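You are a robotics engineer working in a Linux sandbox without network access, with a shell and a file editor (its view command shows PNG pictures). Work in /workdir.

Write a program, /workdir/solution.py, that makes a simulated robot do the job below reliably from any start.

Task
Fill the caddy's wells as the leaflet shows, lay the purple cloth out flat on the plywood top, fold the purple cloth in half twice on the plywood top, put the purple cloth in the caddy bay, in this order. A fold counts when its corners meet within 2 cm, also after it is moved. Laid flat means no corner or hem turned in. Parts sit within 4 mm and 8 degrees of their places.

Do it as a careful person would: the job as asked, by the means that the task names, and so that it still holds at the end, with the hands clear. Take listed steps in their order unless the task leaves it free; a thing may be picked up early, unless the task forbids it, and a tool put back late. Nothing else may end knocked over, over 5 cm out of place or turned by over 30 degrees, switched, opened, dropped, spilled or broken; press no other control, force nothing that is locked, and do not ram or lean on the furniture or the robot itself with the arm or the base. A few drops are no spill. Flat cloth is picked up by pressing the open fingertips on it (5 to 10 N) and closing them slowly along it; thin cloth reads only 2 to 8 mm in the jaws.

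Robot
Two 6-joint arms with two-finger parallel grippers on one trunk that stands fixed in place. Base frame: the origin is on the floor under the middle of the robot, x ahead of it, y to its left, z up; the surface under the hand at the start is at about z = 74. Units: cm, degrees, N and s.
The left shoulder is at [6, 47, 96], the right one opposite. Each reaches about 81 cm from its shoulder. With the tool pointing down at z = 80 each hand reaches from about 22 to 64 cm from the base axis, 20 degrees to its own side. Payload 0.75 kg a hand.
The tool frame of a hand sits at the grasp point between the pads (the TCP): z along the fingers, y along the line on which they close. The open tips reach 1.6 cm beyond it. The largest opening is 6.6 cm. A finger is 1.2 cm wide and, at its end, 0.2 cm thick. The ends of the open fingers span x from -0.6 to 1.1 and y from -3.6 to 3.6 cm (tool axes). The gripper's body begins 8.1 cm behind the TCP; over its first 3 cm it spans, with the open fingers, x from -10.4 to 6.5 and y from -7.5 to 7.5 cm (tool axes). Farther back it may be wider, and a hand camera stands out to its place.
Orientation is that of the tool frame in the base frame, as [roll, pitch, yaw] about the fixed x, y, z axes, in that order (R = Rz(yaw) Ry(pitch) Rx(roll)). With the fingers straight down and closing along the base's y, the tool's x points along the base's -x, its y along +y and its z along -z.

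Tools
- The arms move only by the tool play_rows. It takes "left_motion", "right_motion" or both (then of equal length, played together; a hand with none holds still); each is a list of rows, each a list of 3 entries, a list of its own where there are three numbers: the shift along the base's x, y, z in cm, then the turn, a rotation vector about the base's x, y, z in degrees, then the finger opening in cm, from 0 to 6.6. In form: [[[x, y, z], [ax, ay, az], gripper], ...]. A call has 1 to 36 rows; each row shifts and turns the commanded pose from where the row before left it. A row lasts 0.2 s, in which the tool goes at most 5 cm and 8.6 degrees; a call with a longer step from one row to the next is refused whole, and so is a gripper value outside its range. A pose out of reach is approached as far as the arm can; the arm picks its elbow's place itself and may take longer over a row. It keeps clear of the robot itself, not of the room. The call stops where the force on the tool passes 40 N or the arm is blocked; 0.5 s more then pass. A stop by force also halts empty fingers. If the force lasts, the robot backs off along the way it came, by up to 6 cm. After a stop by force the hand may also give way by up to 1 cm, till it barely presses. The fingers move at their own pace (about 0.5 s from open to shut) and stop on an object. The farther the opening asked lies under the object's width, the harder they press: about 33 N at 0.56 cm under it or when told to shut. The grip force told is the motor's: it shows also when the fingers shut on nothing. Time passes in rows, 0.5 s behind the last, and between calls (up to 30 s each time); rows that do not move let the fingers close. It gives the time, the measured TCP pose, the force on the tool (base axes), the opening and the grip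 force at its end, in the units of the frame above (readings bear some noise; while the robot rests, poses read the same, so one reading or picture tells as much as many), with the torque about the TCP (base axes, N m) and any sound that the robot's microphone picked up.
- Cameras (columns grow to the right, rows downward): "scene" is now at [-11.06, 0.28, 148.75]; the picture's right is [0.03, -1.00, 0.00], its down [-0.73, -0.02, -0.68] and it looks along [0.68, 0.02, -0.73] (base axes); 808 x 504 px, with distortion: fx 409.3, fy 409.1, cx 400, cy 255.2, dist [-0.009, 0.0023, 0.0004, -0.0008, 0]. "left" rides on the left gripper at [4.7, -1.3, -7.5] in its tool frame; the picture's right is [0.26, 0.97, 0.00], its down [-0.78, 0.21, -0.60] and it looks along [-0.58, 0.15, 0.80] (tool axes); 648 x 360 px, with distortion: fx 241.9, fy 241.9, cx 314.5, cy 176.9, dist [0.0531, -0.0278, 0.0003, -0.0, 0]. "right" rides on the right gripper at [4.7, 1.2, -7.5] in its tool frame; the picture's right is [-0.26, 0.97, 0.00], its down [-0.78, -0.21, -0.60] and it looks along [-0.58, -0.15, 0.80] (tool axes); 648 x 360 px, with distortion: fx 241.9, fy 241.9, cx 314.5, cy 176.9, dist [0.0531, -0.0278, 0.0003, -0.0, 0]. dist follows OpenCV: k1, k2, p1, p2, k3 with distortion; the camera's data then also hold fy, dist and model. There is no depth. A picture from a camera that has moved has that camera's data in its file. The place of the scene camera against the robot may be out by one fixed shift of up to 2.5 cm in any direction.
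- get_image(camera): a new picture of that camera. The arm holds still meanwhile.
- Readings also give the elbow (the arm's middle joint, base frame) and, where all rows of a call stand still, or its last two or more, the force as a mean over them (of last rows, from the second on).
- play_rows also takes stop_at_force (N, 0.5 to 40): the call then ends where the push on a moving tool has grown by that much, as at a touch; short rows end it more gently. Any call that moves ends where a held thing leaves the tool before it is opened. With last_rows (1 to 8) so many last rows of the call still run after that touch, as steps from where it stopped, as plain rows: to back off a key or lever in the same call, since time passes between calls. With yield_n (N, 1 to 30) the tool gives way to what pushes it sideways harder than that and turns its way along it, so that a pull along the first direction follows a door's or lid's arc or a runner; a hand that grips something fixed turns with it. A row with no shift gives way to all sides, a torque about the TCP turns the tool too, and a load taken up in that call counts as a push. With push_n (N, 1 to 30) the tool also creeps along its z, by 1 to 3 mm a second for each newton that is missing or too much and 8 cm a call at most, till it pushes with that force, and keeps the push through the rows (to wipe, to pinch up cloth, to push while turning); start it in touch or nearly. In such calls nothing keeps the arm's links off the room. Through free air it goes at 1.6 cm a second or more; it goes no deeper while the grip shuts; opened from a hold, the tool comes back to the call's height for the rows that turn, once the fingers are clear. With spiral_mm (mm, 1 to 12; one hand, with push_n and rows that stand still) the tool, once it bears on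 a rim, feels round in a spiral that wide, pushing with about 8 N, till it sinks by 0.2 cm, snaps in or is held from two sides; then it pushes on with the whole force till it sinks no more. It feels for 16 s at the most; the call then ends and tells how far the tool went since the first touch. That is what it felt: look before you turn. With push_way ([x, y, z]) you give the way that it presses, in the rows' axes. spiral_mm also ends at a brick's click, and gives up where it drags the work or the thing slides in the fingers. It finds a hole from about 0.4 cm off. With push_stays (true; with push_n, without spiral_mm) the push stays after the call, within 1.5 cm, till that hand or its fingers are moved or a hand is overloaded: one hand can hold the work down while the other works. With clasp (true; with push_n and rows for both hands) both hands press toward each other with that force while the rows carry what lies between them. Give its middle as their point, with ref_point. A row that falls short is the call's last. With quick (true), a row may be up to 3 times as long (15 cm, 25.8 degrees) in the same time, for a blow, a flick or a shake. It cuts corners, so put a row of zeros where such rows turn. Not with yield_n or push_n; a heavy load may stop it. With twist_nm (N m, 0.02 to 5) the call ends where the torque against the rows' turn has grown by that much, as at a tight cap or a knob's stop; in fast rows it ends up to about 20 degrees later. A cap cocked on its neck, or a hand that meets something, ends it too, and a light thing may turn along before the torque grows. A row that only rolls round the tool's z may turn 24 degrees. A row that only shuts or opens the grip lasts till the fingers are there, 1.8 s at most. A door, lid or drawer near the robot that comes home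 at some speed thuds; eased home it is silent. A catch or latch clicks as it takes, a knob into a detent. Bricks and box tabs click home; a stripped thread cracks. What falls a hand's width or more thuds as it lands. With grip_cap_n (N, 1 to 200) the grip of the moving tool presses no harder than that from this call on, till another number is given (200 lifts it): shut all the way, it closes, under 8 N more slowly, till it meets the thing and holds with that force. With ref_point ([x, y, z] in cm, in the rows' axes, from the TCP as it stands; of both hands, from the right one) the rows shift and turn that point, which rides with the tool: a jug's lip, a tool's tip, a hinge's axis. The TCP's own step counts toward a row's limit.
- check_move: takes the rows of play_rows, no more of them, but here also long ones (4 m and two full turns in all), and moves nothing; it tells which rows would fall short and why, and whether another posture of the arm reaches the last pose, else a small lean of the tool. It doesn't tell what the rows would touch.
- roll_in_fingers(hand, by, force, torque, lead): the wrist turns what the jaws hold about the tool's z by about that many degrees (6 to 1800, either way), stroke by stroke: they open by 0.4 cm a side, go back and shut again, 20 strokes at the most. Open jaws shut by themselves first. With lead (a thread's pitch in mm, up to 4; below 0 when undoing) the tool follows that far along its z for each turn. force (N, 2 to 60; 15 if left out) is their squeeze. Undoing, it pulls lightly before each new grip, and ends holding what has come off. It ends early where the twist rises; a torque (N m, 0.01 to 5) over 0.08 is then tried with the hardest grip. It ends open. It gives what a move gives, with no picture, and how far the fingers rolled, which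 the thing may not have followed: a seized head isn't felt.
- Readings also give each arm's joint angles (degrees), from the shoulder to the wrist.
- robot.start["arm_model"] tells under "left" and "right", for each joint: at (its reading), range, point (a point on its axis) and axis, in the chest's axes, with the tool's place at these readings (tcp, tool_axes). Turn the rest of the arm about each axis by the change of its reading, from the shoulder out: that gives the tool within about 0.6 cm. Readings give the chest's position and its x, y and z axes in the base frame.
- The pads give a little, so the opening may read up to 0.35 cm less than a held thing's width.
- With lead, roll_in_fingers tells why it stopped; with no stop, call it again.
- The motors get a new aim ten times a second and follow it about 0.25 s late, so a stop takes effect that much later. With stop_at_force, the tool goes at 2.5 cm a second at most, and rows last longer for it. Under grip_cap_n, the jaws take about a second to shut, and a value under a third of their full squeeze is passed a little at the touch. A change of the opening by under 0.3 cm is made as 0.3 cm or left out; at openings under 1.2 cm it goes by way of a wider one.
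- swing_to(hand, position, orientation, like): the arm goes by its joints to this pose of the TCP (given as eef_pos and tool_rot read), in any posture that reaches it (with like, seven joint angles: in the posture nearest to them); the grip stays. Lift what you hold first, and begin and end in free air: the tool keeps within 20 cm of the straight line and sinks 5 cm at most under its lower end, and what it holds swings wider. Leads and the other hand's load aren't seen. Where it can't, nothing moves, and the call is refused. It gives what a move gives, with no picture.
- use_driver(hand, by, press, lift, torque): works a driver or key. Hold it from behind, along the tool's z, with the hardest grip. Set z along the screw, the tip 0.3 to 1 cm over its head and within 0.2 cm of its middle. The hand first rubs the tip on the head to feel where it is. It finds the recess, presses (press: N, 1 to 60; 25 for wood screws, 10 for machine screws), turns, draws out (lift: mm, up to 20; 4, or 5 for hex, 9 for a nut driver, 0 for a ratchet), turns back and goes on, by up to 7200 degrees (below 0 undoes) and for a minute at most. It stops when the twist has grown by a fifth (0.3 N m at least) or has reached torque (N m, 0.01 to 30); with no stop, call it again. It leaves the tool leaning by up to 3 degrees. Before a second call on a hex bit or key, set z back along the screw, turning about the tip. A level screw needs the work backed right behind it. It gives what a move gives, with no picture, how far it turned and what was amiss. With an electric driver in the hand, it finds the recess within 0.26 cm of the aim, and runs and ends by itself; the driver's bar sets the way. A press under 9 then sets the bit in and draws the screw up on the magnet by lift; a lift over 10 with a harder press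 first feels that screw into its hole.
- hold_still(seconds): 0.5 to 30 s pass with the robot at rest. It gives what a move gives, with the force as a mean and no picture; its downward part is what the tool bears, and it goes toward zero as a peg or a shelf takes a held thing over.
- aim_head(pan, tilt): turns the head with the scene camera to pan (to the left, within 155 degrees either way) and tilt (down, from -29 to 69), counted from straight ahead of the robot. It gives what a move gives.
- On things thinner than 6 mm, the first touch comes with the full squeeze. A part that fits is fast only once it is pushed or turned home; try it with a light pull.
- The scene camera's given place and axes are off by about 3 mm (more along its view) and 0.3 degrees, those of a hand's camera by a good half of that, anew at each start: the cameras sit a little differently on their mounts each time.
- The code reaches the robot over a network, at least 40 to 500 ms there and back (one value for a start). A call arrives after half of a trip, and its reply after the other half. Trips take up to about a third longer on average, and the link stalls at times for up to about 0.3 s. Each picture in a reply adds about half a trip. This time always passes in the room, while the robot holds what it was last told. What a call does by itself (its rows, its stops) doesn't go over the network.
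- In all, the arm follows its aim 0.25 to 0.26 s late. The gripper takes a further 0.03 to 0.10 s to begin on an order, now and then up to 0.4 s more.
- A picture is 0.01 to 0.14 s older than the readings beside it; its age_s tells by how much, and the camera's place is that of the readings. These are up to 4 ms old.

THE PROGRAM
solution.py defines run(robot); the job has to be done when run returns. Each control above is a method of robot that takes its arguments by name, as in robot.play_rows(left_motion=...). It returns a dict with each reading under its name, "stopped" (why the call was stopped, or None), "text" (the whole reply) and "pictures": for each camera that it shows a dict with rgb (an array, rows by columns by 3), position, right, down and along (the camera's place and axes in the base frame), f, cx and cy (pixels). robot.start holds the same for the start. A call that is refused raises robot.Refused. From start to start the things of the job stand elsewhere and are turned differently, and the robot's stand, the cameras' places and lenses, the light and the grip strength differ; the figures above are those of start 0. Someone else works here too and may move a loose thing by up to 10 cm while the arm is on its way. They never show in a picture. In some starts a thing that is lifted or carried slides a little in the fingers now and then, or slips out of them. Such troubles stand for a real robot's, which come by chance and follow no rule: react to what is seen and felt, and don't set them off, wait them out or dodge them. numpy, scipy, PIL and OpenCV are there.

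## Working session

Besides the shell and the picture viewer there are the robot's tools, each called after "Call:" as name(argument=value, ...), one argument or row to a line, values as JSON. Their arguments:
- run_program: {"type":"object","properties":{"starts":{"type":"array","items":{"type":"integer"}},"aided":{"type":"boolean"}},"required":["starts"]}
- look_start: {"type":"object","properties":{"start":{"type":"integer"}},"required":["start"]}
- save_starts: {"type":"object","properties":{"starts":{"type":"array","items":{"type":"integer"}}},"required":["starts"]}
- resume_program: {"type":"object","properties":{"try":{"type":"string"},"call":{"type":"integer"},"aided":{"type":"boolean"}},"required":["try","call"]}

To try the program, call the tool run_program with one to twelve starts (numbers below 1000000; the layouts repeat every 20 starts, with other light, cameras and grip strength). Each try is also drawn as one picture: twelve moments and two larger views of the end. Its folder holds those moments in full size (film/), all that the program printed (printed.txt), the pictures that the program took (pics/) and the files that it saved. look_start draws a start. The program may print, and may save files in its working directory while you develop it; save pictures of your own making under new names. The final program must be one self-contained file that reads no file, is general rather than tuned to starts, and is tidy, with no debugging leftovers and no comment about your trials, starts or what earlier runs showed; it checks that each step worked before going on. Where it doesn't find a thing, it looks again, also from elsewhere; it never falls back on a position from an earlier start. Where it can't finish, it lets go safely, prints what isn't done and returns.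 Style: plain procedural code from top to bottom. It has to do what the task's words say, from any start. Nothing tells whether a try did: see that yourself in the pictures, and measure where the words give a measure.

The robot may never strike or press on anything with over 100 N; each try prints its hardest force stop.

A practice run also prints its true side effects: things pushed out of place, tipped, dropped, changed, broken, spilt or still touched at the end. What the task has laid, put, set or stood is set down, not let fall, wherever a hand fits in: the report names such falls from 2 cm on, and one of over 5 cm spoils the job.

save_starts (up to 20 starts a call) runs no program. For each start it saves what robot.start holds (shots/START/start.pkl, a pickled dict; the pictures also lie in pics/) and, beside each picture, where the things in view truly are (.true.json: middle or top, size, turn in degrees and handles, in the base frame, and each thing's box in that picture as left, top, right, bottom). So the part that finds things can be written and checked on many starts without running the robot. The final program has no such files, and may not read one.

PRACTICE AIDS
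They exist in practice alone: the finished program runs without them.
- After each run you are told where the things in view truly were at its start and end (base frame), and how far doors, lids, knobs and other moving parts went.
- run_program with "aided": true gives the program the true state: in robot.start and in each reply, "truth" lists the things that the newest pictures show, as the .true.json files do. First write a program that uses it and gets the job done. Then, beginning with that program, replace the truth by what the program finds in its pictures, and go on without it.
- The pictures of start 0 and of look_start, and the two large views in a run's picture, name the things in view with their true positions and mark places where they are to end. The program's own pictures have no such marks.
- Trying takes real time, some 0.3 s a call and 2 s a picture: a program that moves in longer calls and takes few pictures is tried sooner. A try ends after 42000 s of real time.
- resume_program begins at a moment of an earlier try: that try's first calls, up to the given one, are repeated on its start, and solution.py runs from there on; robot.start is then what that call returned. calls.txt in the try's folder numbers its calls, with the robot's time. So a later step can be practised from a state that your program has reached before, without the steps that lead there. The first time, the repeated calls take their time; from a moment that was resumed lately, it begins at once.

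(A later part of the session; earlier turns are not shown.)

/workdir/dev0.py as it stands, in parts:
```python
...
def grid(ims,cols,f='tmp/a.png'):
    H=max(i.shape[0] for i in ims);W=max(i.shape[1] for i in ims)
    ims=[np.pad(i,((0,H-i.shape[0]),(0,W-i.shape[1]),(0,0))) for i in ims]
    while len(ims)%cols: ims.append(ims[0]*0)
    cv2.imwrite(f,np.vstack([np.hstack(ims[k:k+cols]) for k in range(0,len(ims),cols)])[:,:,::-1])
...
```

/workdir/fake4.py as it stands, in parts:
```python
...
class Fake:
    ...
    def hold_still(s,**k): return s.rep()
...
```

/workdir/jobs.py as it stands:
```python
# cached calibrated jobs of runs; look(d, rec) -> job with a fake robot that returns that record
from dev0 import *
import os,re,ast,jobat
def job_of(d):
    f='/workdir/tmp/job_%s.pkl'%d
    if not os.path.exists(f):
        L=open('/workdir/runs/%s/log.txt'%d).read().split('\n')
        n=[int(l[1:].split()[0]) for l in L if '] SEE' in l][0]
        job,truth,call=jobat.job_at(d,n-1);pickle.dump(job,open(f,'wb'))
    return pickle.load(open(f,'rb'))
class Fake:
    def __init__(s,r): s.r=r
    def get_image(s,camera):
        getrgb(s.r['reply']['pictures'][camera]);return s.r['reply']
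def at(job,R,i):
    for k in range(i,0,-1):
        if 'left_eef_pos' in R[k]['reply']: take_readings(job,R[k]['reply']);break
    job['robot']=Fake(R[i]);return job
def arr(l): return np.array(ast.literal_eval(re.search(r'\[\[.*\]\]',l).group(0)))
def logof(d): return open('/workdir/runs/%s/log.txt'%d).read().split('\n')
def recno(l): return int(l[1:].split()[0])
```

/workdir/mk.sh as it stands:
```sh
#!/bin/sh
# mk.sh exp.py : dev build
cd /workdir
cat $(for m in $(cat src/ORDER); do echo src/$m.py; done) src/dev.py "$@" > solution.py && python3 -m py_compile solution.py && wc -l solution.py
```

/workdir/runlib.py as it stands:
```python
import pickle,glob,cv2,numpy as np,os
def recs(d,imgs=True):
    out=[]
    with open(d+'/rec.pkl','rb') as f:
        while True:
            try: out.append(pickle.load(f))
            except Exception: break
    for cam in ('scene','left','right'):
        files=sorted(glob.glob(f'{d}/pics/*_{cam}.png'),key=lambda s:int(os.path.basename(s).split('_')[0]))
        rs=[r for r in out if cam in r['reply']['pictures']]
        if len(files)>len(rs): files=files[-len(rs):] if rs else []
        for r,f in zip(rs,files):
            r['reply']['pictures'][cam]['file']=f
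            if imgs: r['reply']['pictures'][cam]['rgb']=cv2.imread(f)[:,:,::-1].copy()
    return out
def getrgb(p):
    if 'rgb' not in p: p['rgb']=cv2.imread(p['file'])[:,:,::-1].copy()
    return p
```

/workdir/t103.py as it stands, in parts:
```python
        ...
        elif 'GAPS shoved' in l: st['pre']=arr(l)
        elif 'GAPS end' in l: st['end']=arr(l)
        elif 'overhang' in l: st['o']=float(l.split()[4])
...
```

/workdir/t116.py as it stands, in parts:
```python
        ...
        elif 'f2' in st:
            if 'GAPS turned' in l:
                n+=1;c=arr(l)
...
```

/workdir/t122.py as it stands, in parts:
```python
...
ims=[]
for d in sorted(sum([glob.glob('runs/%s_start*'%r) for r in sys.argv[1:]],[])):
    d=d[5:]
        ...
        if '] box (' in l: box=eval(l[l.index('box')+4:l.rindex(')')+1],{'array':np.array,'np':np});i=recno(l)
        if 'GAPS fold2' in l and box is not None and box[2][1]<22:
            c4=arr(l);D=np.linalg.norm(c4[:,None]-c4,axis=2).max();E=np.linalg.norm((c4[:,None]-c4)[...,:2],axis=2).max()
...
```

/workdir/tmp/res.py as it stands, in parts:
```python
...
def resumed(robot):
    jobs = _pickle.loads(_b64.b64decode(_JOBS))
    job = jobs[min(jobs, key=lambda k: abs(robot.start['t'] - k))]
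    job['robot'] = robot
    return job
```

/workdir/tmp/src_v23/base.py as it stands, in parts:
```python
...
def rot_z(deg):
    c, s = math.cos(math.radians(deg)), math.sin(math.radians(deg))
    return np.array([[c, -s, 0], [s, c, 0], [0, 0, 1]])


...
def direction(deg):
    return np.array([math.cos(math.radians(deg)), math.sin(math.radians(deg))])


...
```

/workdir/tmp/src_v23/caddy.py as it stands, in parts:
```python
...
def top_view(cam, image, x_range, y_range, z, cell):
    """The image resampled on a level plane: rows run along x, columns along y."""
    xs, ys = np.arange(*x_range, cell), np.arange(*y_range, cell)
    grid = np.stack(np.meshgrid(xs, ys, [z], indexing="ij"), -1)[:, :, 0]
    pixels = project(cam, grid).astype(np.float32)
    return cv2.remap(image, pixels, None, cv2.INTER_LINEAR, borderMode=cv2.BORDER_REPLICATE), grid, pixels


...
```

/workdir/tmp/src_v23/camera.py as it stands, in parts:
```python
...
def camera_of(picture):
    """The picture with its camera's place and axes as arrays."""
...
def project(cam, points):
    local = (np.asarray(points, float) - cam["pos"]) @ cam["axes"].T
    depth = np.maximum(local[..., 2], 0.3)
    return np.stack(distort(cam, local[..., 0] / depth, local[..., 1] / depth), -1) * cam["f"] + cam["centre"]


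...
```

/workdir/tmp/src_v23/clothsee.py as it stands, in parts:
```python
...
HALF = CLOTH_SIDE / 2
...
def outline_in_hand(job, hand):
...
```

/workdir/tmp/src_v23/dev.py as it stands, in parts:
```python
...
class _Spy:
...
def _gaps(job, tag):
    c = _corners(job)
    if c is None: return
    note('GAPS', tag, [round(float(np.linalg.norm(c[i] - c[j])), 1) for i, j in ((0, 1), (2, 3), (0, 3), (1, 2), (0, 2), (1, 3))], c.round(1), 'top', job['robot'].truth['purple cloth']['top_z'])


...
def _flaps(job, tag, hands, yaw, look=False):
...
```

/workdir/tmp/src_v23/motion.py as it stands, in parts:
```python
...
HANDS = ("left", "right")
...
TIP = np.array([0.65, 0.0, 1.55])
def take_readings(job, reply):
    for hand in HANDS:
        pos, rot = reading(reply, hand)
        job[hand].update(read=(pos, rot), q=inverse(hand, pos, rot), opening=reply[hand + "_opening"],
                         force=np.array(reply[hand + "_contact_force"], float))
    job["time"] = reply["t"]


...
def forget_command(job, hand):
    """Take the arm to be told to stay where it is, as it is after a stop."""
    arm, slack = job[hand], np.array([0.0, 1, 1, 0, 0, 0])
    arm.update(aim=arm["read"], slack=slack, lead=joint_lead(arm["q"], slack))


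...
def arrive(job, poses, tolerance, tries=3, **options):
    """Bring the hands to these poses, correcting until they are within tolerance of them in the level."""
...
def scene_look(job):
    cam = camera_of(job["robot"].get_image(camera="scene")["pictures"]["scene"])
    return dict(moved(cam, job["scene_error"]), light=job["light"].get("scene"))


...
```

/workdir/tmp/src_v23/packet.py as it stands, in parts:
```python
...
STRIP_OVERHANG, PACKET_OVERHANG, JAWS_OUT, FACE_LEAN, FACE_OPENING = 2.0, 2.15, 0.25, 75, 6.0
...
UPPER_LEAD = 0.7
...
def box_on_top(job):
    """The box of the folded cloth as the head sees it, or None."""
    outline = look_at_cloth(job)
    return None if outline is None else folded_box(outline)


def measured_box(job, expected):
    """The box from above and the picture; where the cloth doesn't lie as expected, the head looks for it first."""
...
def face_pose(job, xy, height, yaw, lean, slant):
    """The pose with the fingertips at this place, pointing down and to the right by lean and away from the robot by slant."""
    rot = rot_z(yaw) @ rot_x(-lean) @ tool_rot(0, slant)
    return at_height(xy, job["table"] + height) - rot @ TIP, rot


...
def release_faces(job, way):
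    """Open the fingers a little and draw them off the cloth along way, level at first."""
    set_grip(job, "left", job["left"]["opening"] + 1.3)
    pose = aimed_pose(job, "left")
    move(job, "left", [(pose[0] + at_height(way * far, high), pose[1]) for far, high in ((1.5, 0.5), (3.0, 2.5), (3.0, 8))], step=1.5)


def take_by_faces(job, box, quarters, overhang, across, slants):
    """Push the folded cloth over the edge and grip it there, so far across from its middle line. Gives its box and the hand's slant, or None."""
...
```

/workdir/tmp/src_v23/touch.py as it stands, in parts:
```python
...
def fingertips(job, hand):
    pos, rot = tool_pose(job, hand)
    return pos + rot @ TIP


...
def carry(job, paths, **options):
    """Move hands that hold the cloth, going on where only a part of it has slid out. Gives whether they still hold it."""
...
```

View /workdir/tmp/a.png

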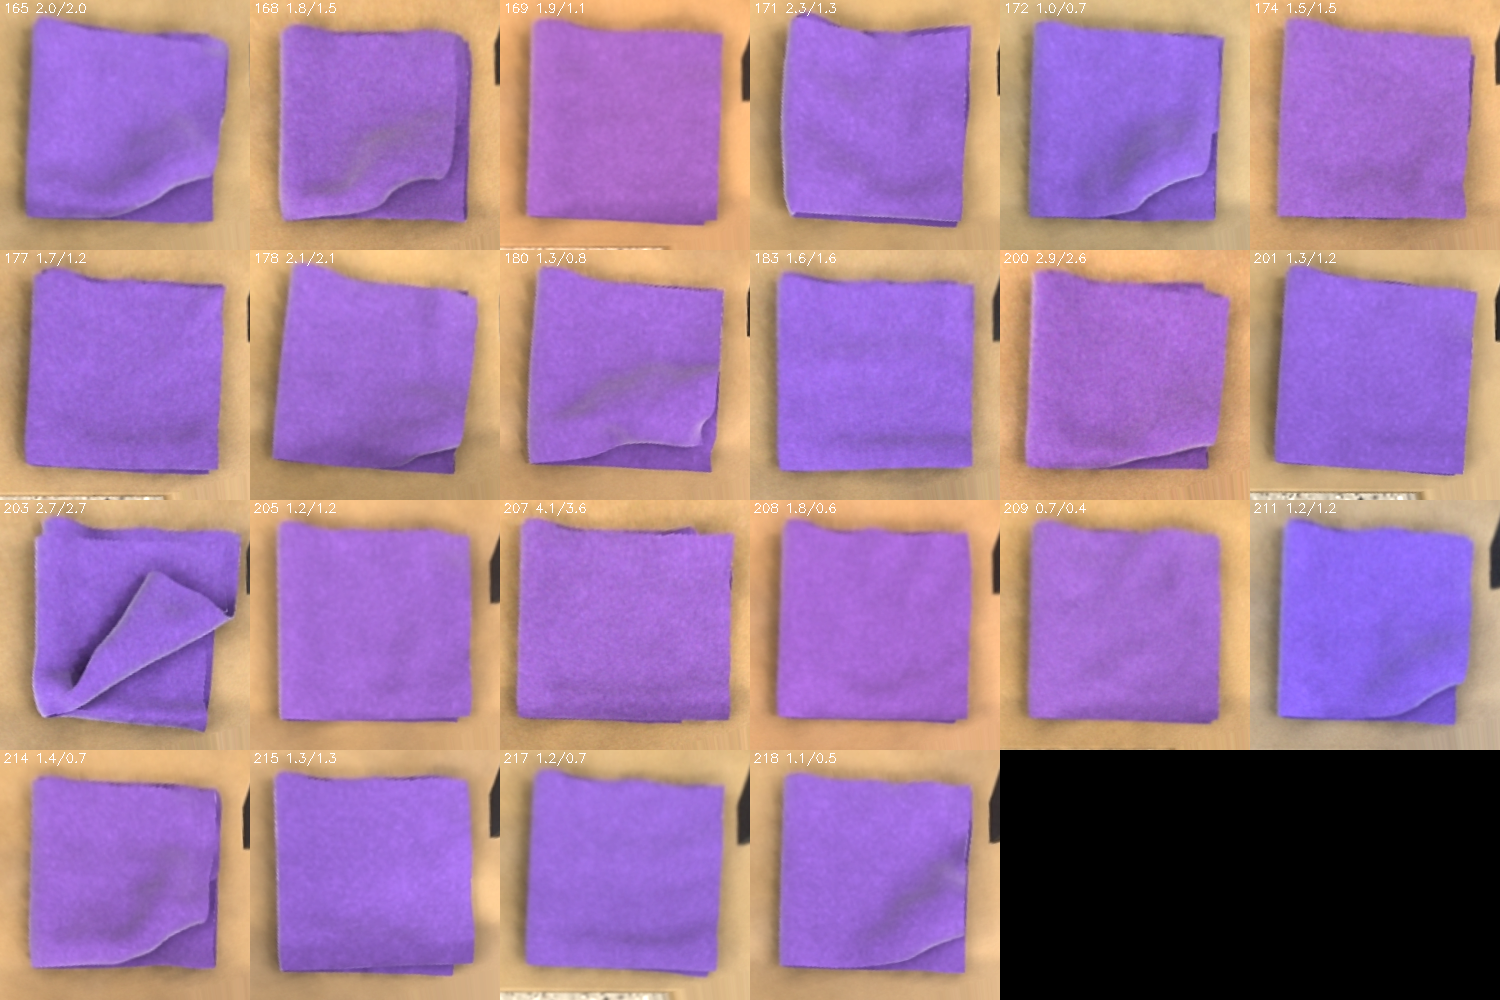

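```bash
cd /workdir && cat > t123.py <<'EOF'
# the last hand picture (packet in the bay)
from jobs import *
import glob
ims=[]
for d in sorted(sum([glob.glob('runs/%s_start*'%r) for r in sys.argv[1:]],[])):
    d=d[5:]
    if not os.path.exists('tmp/job_%s.pkl'%d): continue
    job=job_of(d);R=recs('runs/'+d,False);L=logof(d);box=None;tops=[]
    for l in L:
        if 'GAPS fold2' in l or 'GAPS end' in l or 'GAPS turned' in l: tops.append(l.split()[-1])
        if '] box (' in l: box=eval(l[l.index('box')+4:l.rindex(')')+1],{'array':np.array,'np':np});i=recno(l)
    if not any('in bay' in l for l in L): continue
    at(job,R,i);outline,seen,cam=outline_in_hand(job,'left');m,yaw,size=box
    im=top_view(cam,cam['rgb'],(m[0]-10,m[0]+10),(m[1]-10,m[1]+10),74.7,.08)[0][::-1,::-1].copy()
    im=np.clip(im*(150/max(np.percentile(im.mean(2),80),1)),0,255).astype(np.uint8)
    cv2.putText(im,'%s %s'%(d[-3:],' '.join(tops[-4:])),(3,12),0,.42,(255,255,255),1);ims.append(im)
grid(ims,6)
EOF
python3 t123.py 058 064; python3 - <<'EOF'
import sys; sys.path.insert(0,'/workdir')
from runlib import *
R=recs('/workdir/runs/064_start214',False)
for r in R[::-1]:
    t=[t for t in r['reply'].get('truth',[]) if t['name']=='purple cloth']
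    if t: print(t[0]);break
EOF
```

```text
{'name': 'purple cloth', 'centre': [39.3, -5.0, 74.8], 'corners': [[46.9, -12.4, 74.5], [47.0, 2.2, 74.7], [32.5, 2.5, 74.7], [32.3, -12.4, 74.6]], 'top_z': 76.8, 'own_corners': [[32.9, 2.3, 74.8], [32.6, 1.4, 75.3], [32.9, 2.4, 74.5], [32.5, 2.5, 74.7]], 'lies_open': 0.27}
```

View /workdir/tmp/a.png

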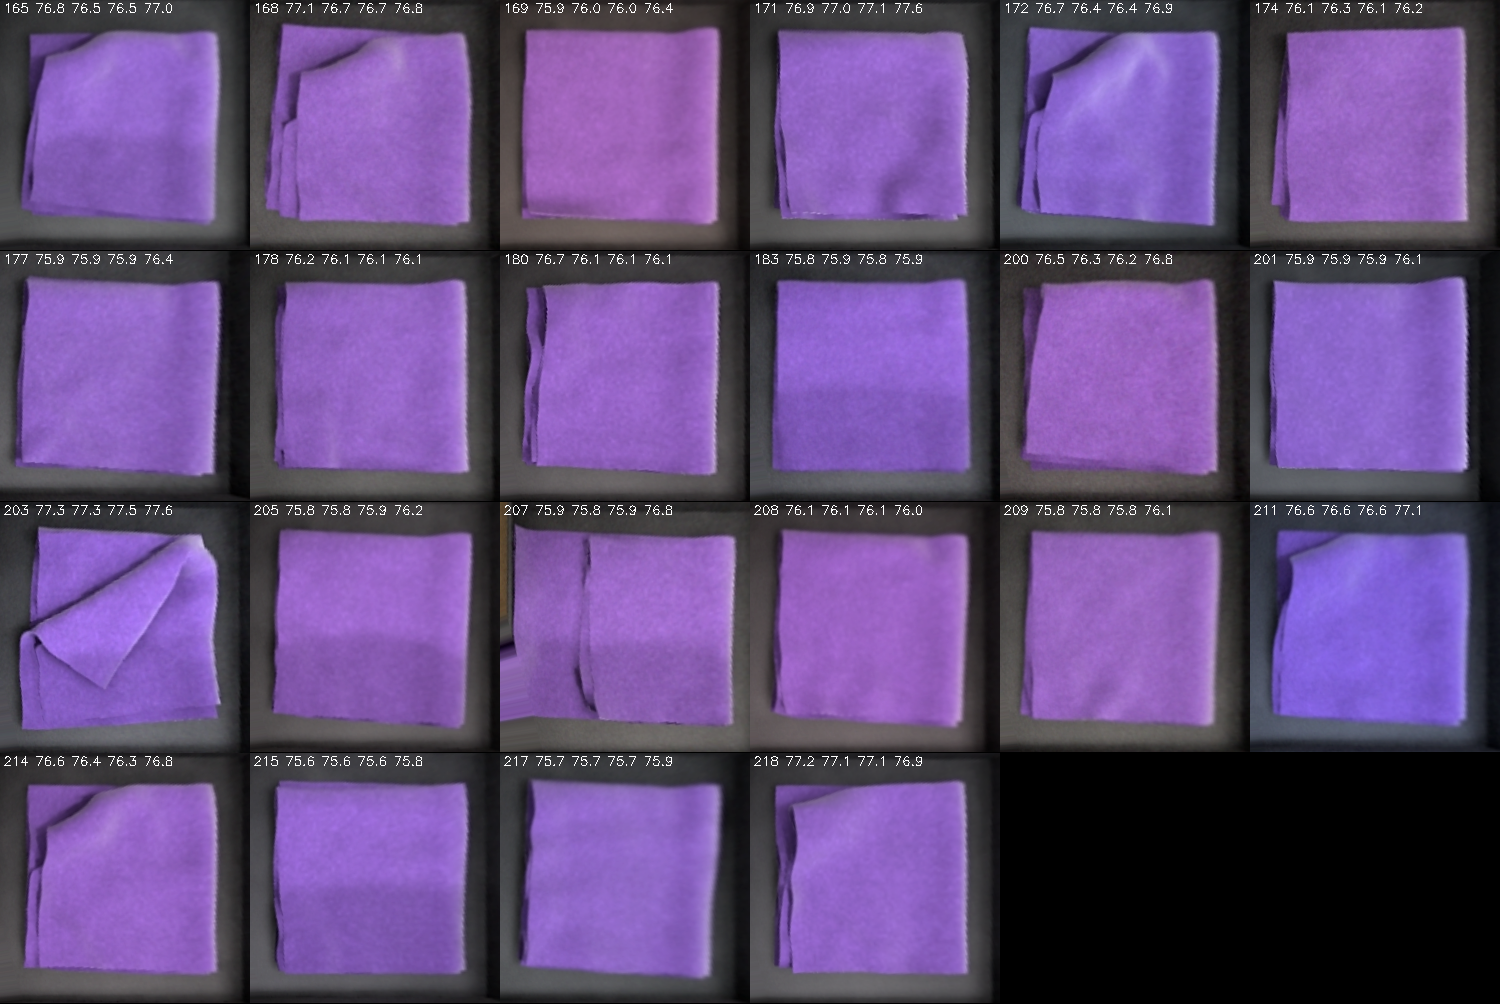

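```bash
cd /workdir; cat > t124.py <<'EOF'
# scene crops at the top of the arc and laid, and hand pictures
import sys,cv2,numpy as np
from runlib import *
from dev0 import *
ims=[]
for d in sys.argv[1:]:
    R=recs('runs/'+d,False);L=open('runs/'+d+'/log.txt').read().split('\n')
    for tag,cam in (('FLAPS shut','scene'),('FLAPS arc 2','scene'),('FLAPS laid 2','scene'),('FLAPS laid 2','left')):
        k=[int(l[1:].split()[0]) for l in L if tag in l][0]
        while cam not in R[k]['reply']['pictures']: k-=1
        p=R[k]['reply']['pictures'][cam];im=getrgb(p) or p['rgb'];im=p['rgb']
        if cam=='scene':
            t=[t for t in R[k]['reply']['truth'] if t['name']=='purple cloth'][0];c=camera_of(p);u=project(c,np.array([t['centre']]))[0].astype(int)
            im=cv2.resize(im[max(u[1]-50,0):u[1]+40,max(u[0]-60,0):u[0]+60],(480,360),interpolation=cv2.INTER_CUBIC)
        else: im=im[:,84:564]
        ims.append(np.clip(im*(190/np.percentile(im.mean(2),90)),0,255).astype(np.uint8))
grid(ims,4)
EOF
python3 t124.py 064_start214 064_start218 064_start209 064_start203; for s in 214 218 211 209 203; do grep -E "FLAPS (shut|arc 2|laid 2)|easiest" runs/064_start$s/log.txt | head -4 | cut -c1-200; done
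```

```text
[173 365 561] easiest 5.0 (5.0, 65, 20)
[182 375 575] FLAPS shut left tip [37.5, 71.4, 74.6] hold 0.22 A[5.0, 1.4, 0.6] B[4.4, 1.7, -0.2] C[5.0, -28.0, 0.0] D[5.2, -27.6, 0.4] top 75.4
[185 379 589] FLAPS arc 2 left tip [37.3, 58.5, 84.6] hold 0.22 A[5.1, -0.5, 11.3] B[4.7, 0.3, 11.6] C[5.0, -15.1, 0.0] D[5.2, -14.7, 0.4] top 85.8
[189 384 609] FLAPS laid 2 left tip [37.0, 44.7, 75.5] hold 0.22 A[4.9, -1.5, 1.2] B[4.6, -1.1, 2.1] C[5.1, -1.5, 0.0] D[5.2, -1.4, 0.3] top 76.7
[187 433 634] easiest 2.0 (2.0, 75, 20)
[196 445 649] FLAPS shut left tip [37.1, 65.2, 74.6] hold 0.22 A[5.2, 1.1, 0.1] B[5.1, 1.3, -0.5] C[5.7, -28.2, 0.0] D[5.6, -27.5, 0.8] top 75.2
[199 450 670] FLAPS arc 2 left tip [36.9, 52.2, 84.8] hold 0.22 A[5.2, -0.1, 11.7] B[5.4, 0.7, 11.8] C[5.8, -15.2, 0.0] D[5.7, -14.5, 0.8] top 86.1
[203 456 695] FLAPS laid 2 left tip [36.8, 38.3, 75.7] hold 0.22 A[5.1, -1.9, 1.4] B[5.3, -1.4, 2.4] C[5.6, -1.8, 0.0] D[5.4, -1.5, 1.1] top 77.5
[283 657 974] easiest 4.5 (4.5, 60, 0)
[292 668 985] FLAPS shut left tip [39.3, 69.6, 74.7] hold 0.25 A[4.6, -28.1, 0.1] B[4.6, 1.6, 0.1] C[4.8, 1.0, 0.8] D[4.6, -27.4, 0.8] top 75.6
[295 672 998] FLAPS arc 2 left tip [39.0, 56.6, 84.9] hold 0.25 A[4.6, -15.0, 0.1] B[4.8, -0.3, 12.4] C[5.0, -0.5, 11.8] D[4.5, -14.3, 0.8] top 86.5
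[299 677 1014] FLAPS laid 2 left tip [38.6, 42.5, 75.6] hold 0.25 A[4.5, -1.2, 0.0] B[4.8, -1.7, 2.3] C[5.0, -1.5, 1.2] D[4.6, -0.9, 0.2] top 76.8
[241 503 710] easiest 3.5 (3.5, 70, 20)
[250 519 731] FLAPS shut left tip [37.2, 70.3, 74.6] hold 0.28 A[4.9, 1.4, 0.0] B[5.2, -27.9, 0.0] C[5.4, -28.1, 0.2] D[5.2, 0.2, 0.1] top 75.6
[253 523 742] FLAPS arc 2 left tip [36.8, 56.8, 85.0] hold 0.28 A[4.8, -0.6, 12.0] B[5.2, -14.4, 0.0] C[5.4, -14.6, 0.2] D[5.3, -0.4, 10.6] top 86.2
[257 528 756] FLAPS laid 2 left tip [36.6, 42.9, 75.5] hold 0.28 A[4.9, -1.1, 1.9] B[5.1, -0.5, 0.0] C[5.4, -0.7, 0.4] D[5.3, -0.5, 0.6] top 76.4
[270 637 923] easiest 5.0 (5.0, 65, 20)
[279 649 934] FLAPS shut left tip [37.1, 70.4, 75.0] hold 0.25 A[4.0, 0.8, -0.4] B[4.7, 1.8, -0.3] C[5.0, -27.2, 0.1] D[3.1, -28.7, 0.0] top 75.8
[282 655 945] FLAPS arc 2 left tip [37.2, 56.7, 85.3] hold 0.22 A[4.3, -0.0, 11.9] B[5.3, -0.2, 12.3] C[4.9, -13.6, 0.1] D[3.0, -15.0, 0.0] top 86.8
[286 660 959] FLAPS laid 2 left tip [37.2, 42.4, 75.7] hold 0.22 A[4.4, -1.7, 1.8] B[5.0, -2.9, 1.3] C[5.0, -0.4, 0.0] D[3.0, -1.5, 0.0] top 77.4
```

View /workdir/tmp/a.png

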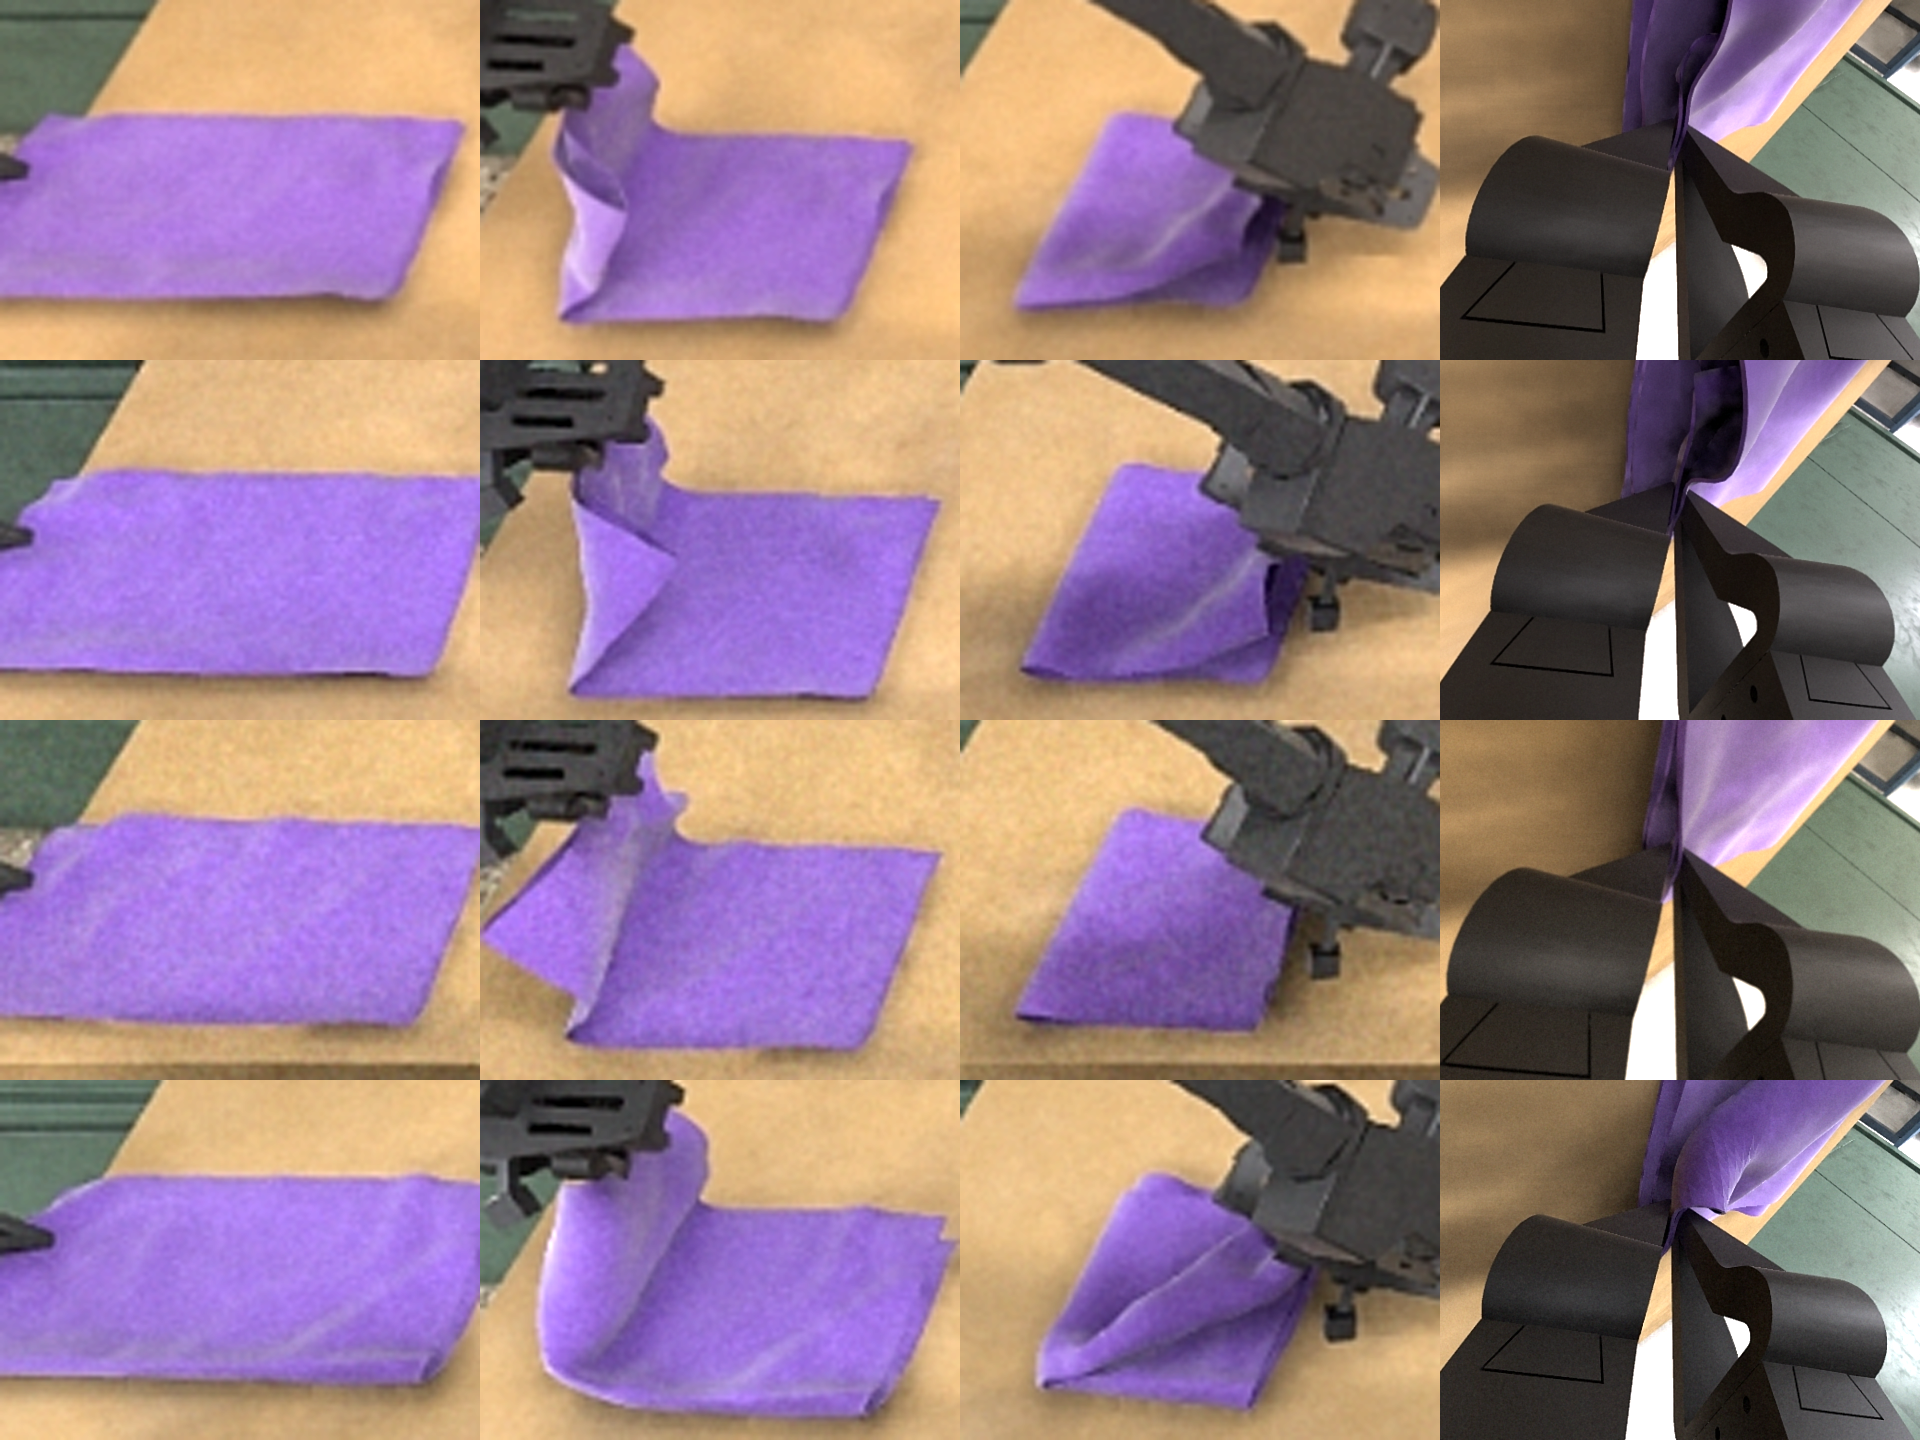

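```bash
cd /workdir && grep -E "STRIP|measures" runs/064_start214/log.txt runs/064_start218/log.txt runs/064_start211/log.txt | cut -c1-150; python3 jobat.py 064_start214:$(grep STRIP runs/064_start214/log.txt | head -1 | sed -E 's/^\[([0-9]+).*/\1/') 064_start218:$(grep STRIP runs/064_start218/log.txt | head -1 | sed -E 's/^\[([0-9]+).*/\1/') 064_start211:$(grep STRIP runs/064_start211/log.txt | head -1 | sed -E 's/^\[([0-9]+).*/\1/') 064_start209:$(grep STRIP runs/064_start209/log.txt | head -1 | sed -E 's/^\[([0-9]+).*/\1/'); cp tmp/res.py tmp/resX.py
cat > exp_x0.py <<'EOF'


DEV_LIMIT = 3000


def begin(robot):
    robot = _Spy(robot)
    first = robot.hold_still(seconds=0.5)
    job = resumed(robot)
    take_readings(job, first)
    for hand in HANDS:
        forget_command(job, hand)
    return job


def turn_over(job, box, across, turning, last=(), rest=1):
    (middle, yaw, size), slant = take_by_faces(job, box, 0, STRIP_OVERHANG, across, (0, 10, 20))
    along, tips = direction(yaw + 90), fingertips(job, "left")[:2]
    reach = (tips - middle) @ along
    line = tips - reach * along
    def pose(far, high, lean, side=0.0, roll=0.0):
        pos, rot = face_pose(job, line + along * far * reach + direction(yaw) * side, high * reach, yaw, lean, slant)
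        new = rot @ rot_z(roll)
        return pos + rot @ TIP - new @ TIP, new
    for k, stop in enumerate(turning):
        carry(job, {"left": [pose(*stop)]}, step=2.2, rest=1)
        scene_look(job); _flaps(job, "arc %d" % k, ["left"], yaw)
    arrive(job, {"left": face_pose(job, line - along * (reach + UPPER_LEAD), 1.5, yaw, -45, slant)}, 0.25, 2, step=1.5)
    _flaps(job, "laid 2", ["left"], yaw, True)
    release_faces(job, -along)
    box = measured_box(job, (middle - along * HALF / 2, yaw, np.array([size[0], HALF])))[0]
    _gaps(job, "fold2")
    return box
EOF
cat > exp_x1.py <<'EOF'


def run(robot):
    job = begin(robot)
    turn_over(job, box_on_top(job), 2.0, ((0.88, 0.17, 45), (0.66, 0.32, 5), (0.35, 0.38, -30), (-0.1, 0.38, -42), (-0.55, 0.32, -42), (-0.9, 0.22, -42)))
EOF
./mk.sh tmp/resX.py exp_x0.py exp_x1.py
```

```text
runs/064_start214/log.txt:[37 60 47] measures None
runs/064_start214/log.txt:[166 348 512] STRIP (array([35.19489045, 26.61433592]), np.float64(-0.6985377120497436), array([15.33087408, 30.16755874]))
runs/064_start214/log.txt:[166 348 512] measures [15.04, 30.32]
runs/064_start214/log.txt:[193 390 619] measures [15.0, 15.2]
runs/064_start214/log.txt:[245 486 854] measures [15.0, 15.2]
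runs/064_start218/log.txt:[37 67 49] measures None
runs/064_start218/log.txt:[180 414 596] STRIP (array([34.93038996, 19.26561127]), np.float64(0.11919302070872204), array([15.28877451, 30.16929654]))
runs/064_start218/log.txt:[180 414 596] measures [15.08, 30.23]
runs/064_start218/log.txt:[207 463 706] measures [15.37, 15.17]
runs/064_start218/log.txt:[252 558 911] measures [15.37, 15.17]
runs/064_start211/log.txt:[37 67 50] measures None
runs/064_start211/log.txt:[276 638 951] STRIP (array([35.55903819, 24.98724924]), np.float64(0.15999913496943768), array([15.12279222, 30.15752416]))
runs/064_start211/log.txt:[276 638 951] measures [15.08, 30.12]
runs/064_start211/log.txt:[303 685 1024] measures [15.58, 15.33]
runs/064_start211/log.txt:[348 774 1216] measures [15.58, 15.33]
064_start214 resume at call 166 348.0 [[43.4, 40.0, 74.6], [43.1, 40.4, 74.1], [43.1, 10.6, 74.1], [43.2, 10.9, 74.5]]
064_start218 resume at call 180 413.5 [[42.4, 33.5, 74.4], [42.4, 33.7, 74.1], [42.8, 4.0, 74.1], [42.7, 4.7, 74.9]]
064_start211 resume at call 276 638.5 [[40.8, 10.6, 74.2], [40.6, 40.4, 74.1], [40.8, 39.8, 74.8], [40.8, 11.2, 74.8]]
064_start209 resume at call 234 486.2 [[41.8, 40.5, 74.1], [41.8, 10.8, 74.1], [42.1, 10.6, 74.3], [41.8, 39.7, 74.3]]
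3275 solution.py
```

Call:
resume_program(
  try="064_start214",
  call=166,
  aided=true,
)

```text
start 214: the program ran to its end; ended at 401 s after 38 calls; force stops 0; side effects: none; picture: runs/065_start214/film.png
truly, at the start (base frame, cm): wax tin middle [38.1, -29.2, 76.4], turned -86.0 degrees; pocket lube can middle [67.7, -15.8, 79.6], turned -152.0 degrees; tyre sealant bottle middle [35.8, -20.9, 78.6], turned -5.0 degrees; chrome polish bottle middle [47.1, -25.3, 78.9], turned -21.0 degrees; visor spray bottle middle [43.5, -41.8, 79.0], turned 27.0 degrees; touch-up paint bottle middle [53.7, -27.8, 77.4], turned 153.0 degrees; spare bulb case middle [62.6, -31.8, 76.9], turned 59.0 degrees; purple cloth middle [48.6, 28.3, 75.6], its own corners [[44.6, 28.3, 74.1], [47.7, 19.1, 74.1], [42.1, 28.6, 74.1], [57.6, 41.9, 74.4]], 26% lying open; plywood top top [61.0, 5.0, 74.0], turned -90.0 degrees; caddy bay top [39.6, -5.0, 74.4], turned -90.0 degrees; care kit caddy middle [46.0, -5.0, 75.5], turned -90.0 degrees
truly, at the end (base frame, cm): wax tin middle [38.1, -29.2, 76.4], turned -86.0 degrees; pocket lube can middle [67.7, -15.8, 79.6], turned -152.0 degrees; tyre sealant bottle middle [35.8, -20.9, 78.6], turned -5.0 degrees; chrome polish bottle middle [47.1, -25.3, 78.9], turned -21.0 degrees; visor spray bottle middle [43.5, -41.8, 79.0], turned 27.0 degrees; touch-up paint bottle middle [53.7, -27.8, 77.4], turned 153.0 degrees; spare bulb case middle [62.6, -31.8, 76.9], turned 59.0 degrees; purple cloth middle [35.9, 49.5, 74.4], its own corners [[42.2, 41.9, 74.4], [42.3, 42.6, 75.5], [42.2, 42.0, 74.1], [42.3, 42.1, 74.2]], 26% lying open; plywood top top [61.0, 5.0, 74.0], turned -90.0 degrees; caddy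 bay top [39.6, -5.0, 74.4], turned -90.0 degrees
```

```bash
cd /workdir; cat > t125.py <<'EOF'
# all scene crops of the arc + final hand view from above, one row a run
import sys,cv2,numpy as np
from runlib import *
from dev0 import *
ims=[];N=9
for d in sys.argv[1:]:
    R=recs('runs/'+d,False);L=open('runs/'+d+'/log.txt').read().split('\n');row=[];u=None
    ks=[(int(l[1:].split()[0]),'scene') for l in L if 'FLAPS arc' in l or 'FLAPS laid 2' in l][-(N-1):]+[(len(R)-1,'left')]
    for k,cam in ks:
        while cam not in R[k]['reply']['pictures']: k-=1
        p=R[k]['reply']['pictures'][cam];getrgb(p);im=p['rgb']
        if cam=='scene':
            t=[t for t in R[k]['reply']['truth'] if t['name']=='purple cloth'][0];c=camera_of(p)
            if u is None: u=project(c,np.array([t['centre']]))[0].astype(int)
            im=cv2.resize(im[max(u[1]-50,0):u[1]+35,max(u[0]-55,0):u[0]+55],(330,255),interpolation=cv2.INTER_CUBIC)
        else: im=cv2.resize(im[:170,200:420],(330,255))
        row.append(np.clip(im*(190/np.percentile(im.mean(2),90)),0,255).astype(np.uint8))
    ims+=row+[row[0]*0]*(-len(row)%5)
    for l in L:
        if 'FLAPS arc' in l or 'laid 2' in l or 'GAPS fold2' in l or 'STOPPED' in l or 'GAPS end' in l: print(l[:200])
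grid(ims,5)
EOF
python3 t125.py 065_start214
```

```text
[21 381 805] FLAPS arc 0 left tip [37.8, 70.0, 76.2] hold 0.22 A[5.0, 1.2, 2.9] B[4.0, 2.1, 1.7] C[5.1, -26.5, 0.0] D[5.1, -26.2, 0.4] top 77.5
[23 384 812] FLAPS arc 1 left tip [37.6, 67.0, 78.4] hold 0.22 A[4.8, -0.8, 5.5] B[4.7, 0.4, 5.4] C[5.1, -23.5, 0.0] D[5.2, -23.2, 0.4] top 79.8
[25 387 823] FLAPS arc 2 left tip [37.4, 63.0, 79.1] hold 0.22 A[4.7, -1.5, 5.3] B[4.7, -0.5, 6.0] C[5.1, -19.5, 0.0] D[5.2, -19.2, 0.4] top 80.3
[27 389 829] FLAPS arc 3 left tip [36.9, 57.1, 79.1] hold 0.22 A[4.7, -1.4, 5.0] B[4.6, -0.7, 5.7] C[5.2, -13.6, 0.0] D[5.3, -13.3, 0.4] top 80.1
[29 390 835] FLAPS arc 4 left tip [36.7, 51.3, 78.2] hold 0.22 A[4.8, -1.2, 4.3] B[4.6, -0.7, 5.0] C[5.0, -7.8, 0.0] D[5.0, -7.5, 0.4] top 79.3
[31 392 840] FLAPS arc 5 left tip [36.5, 46.7, 77.0] hold 0.22 A[4.9, -1.4, 2.9] B[4.6, -0.8, 3.7] C[5.0, -3.2, 0.0] D[5.0, -2.9, 0.5] top 78.0
[34 394 847] FLAPS laid 2 left tip [36.3, 44.8, 75.7] hold 0.22 A[4.8, -1.4, 1.6] B[4.6, -0.9, 2.4] C[5.0, -1.5, 0.0] D[5.1, -1.5, 0.4] top 76.7
[38 401 856] GAPS fold2 [1.3, 0.2, 0.3, 1.5, 0.3, 1.4] [[41.1, 42.8, 74.4], [41.2, 43.5, 75.5], [41.1, 42.9, 74.1], [41.2, 43.0, 74.2]] top 75.5
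```

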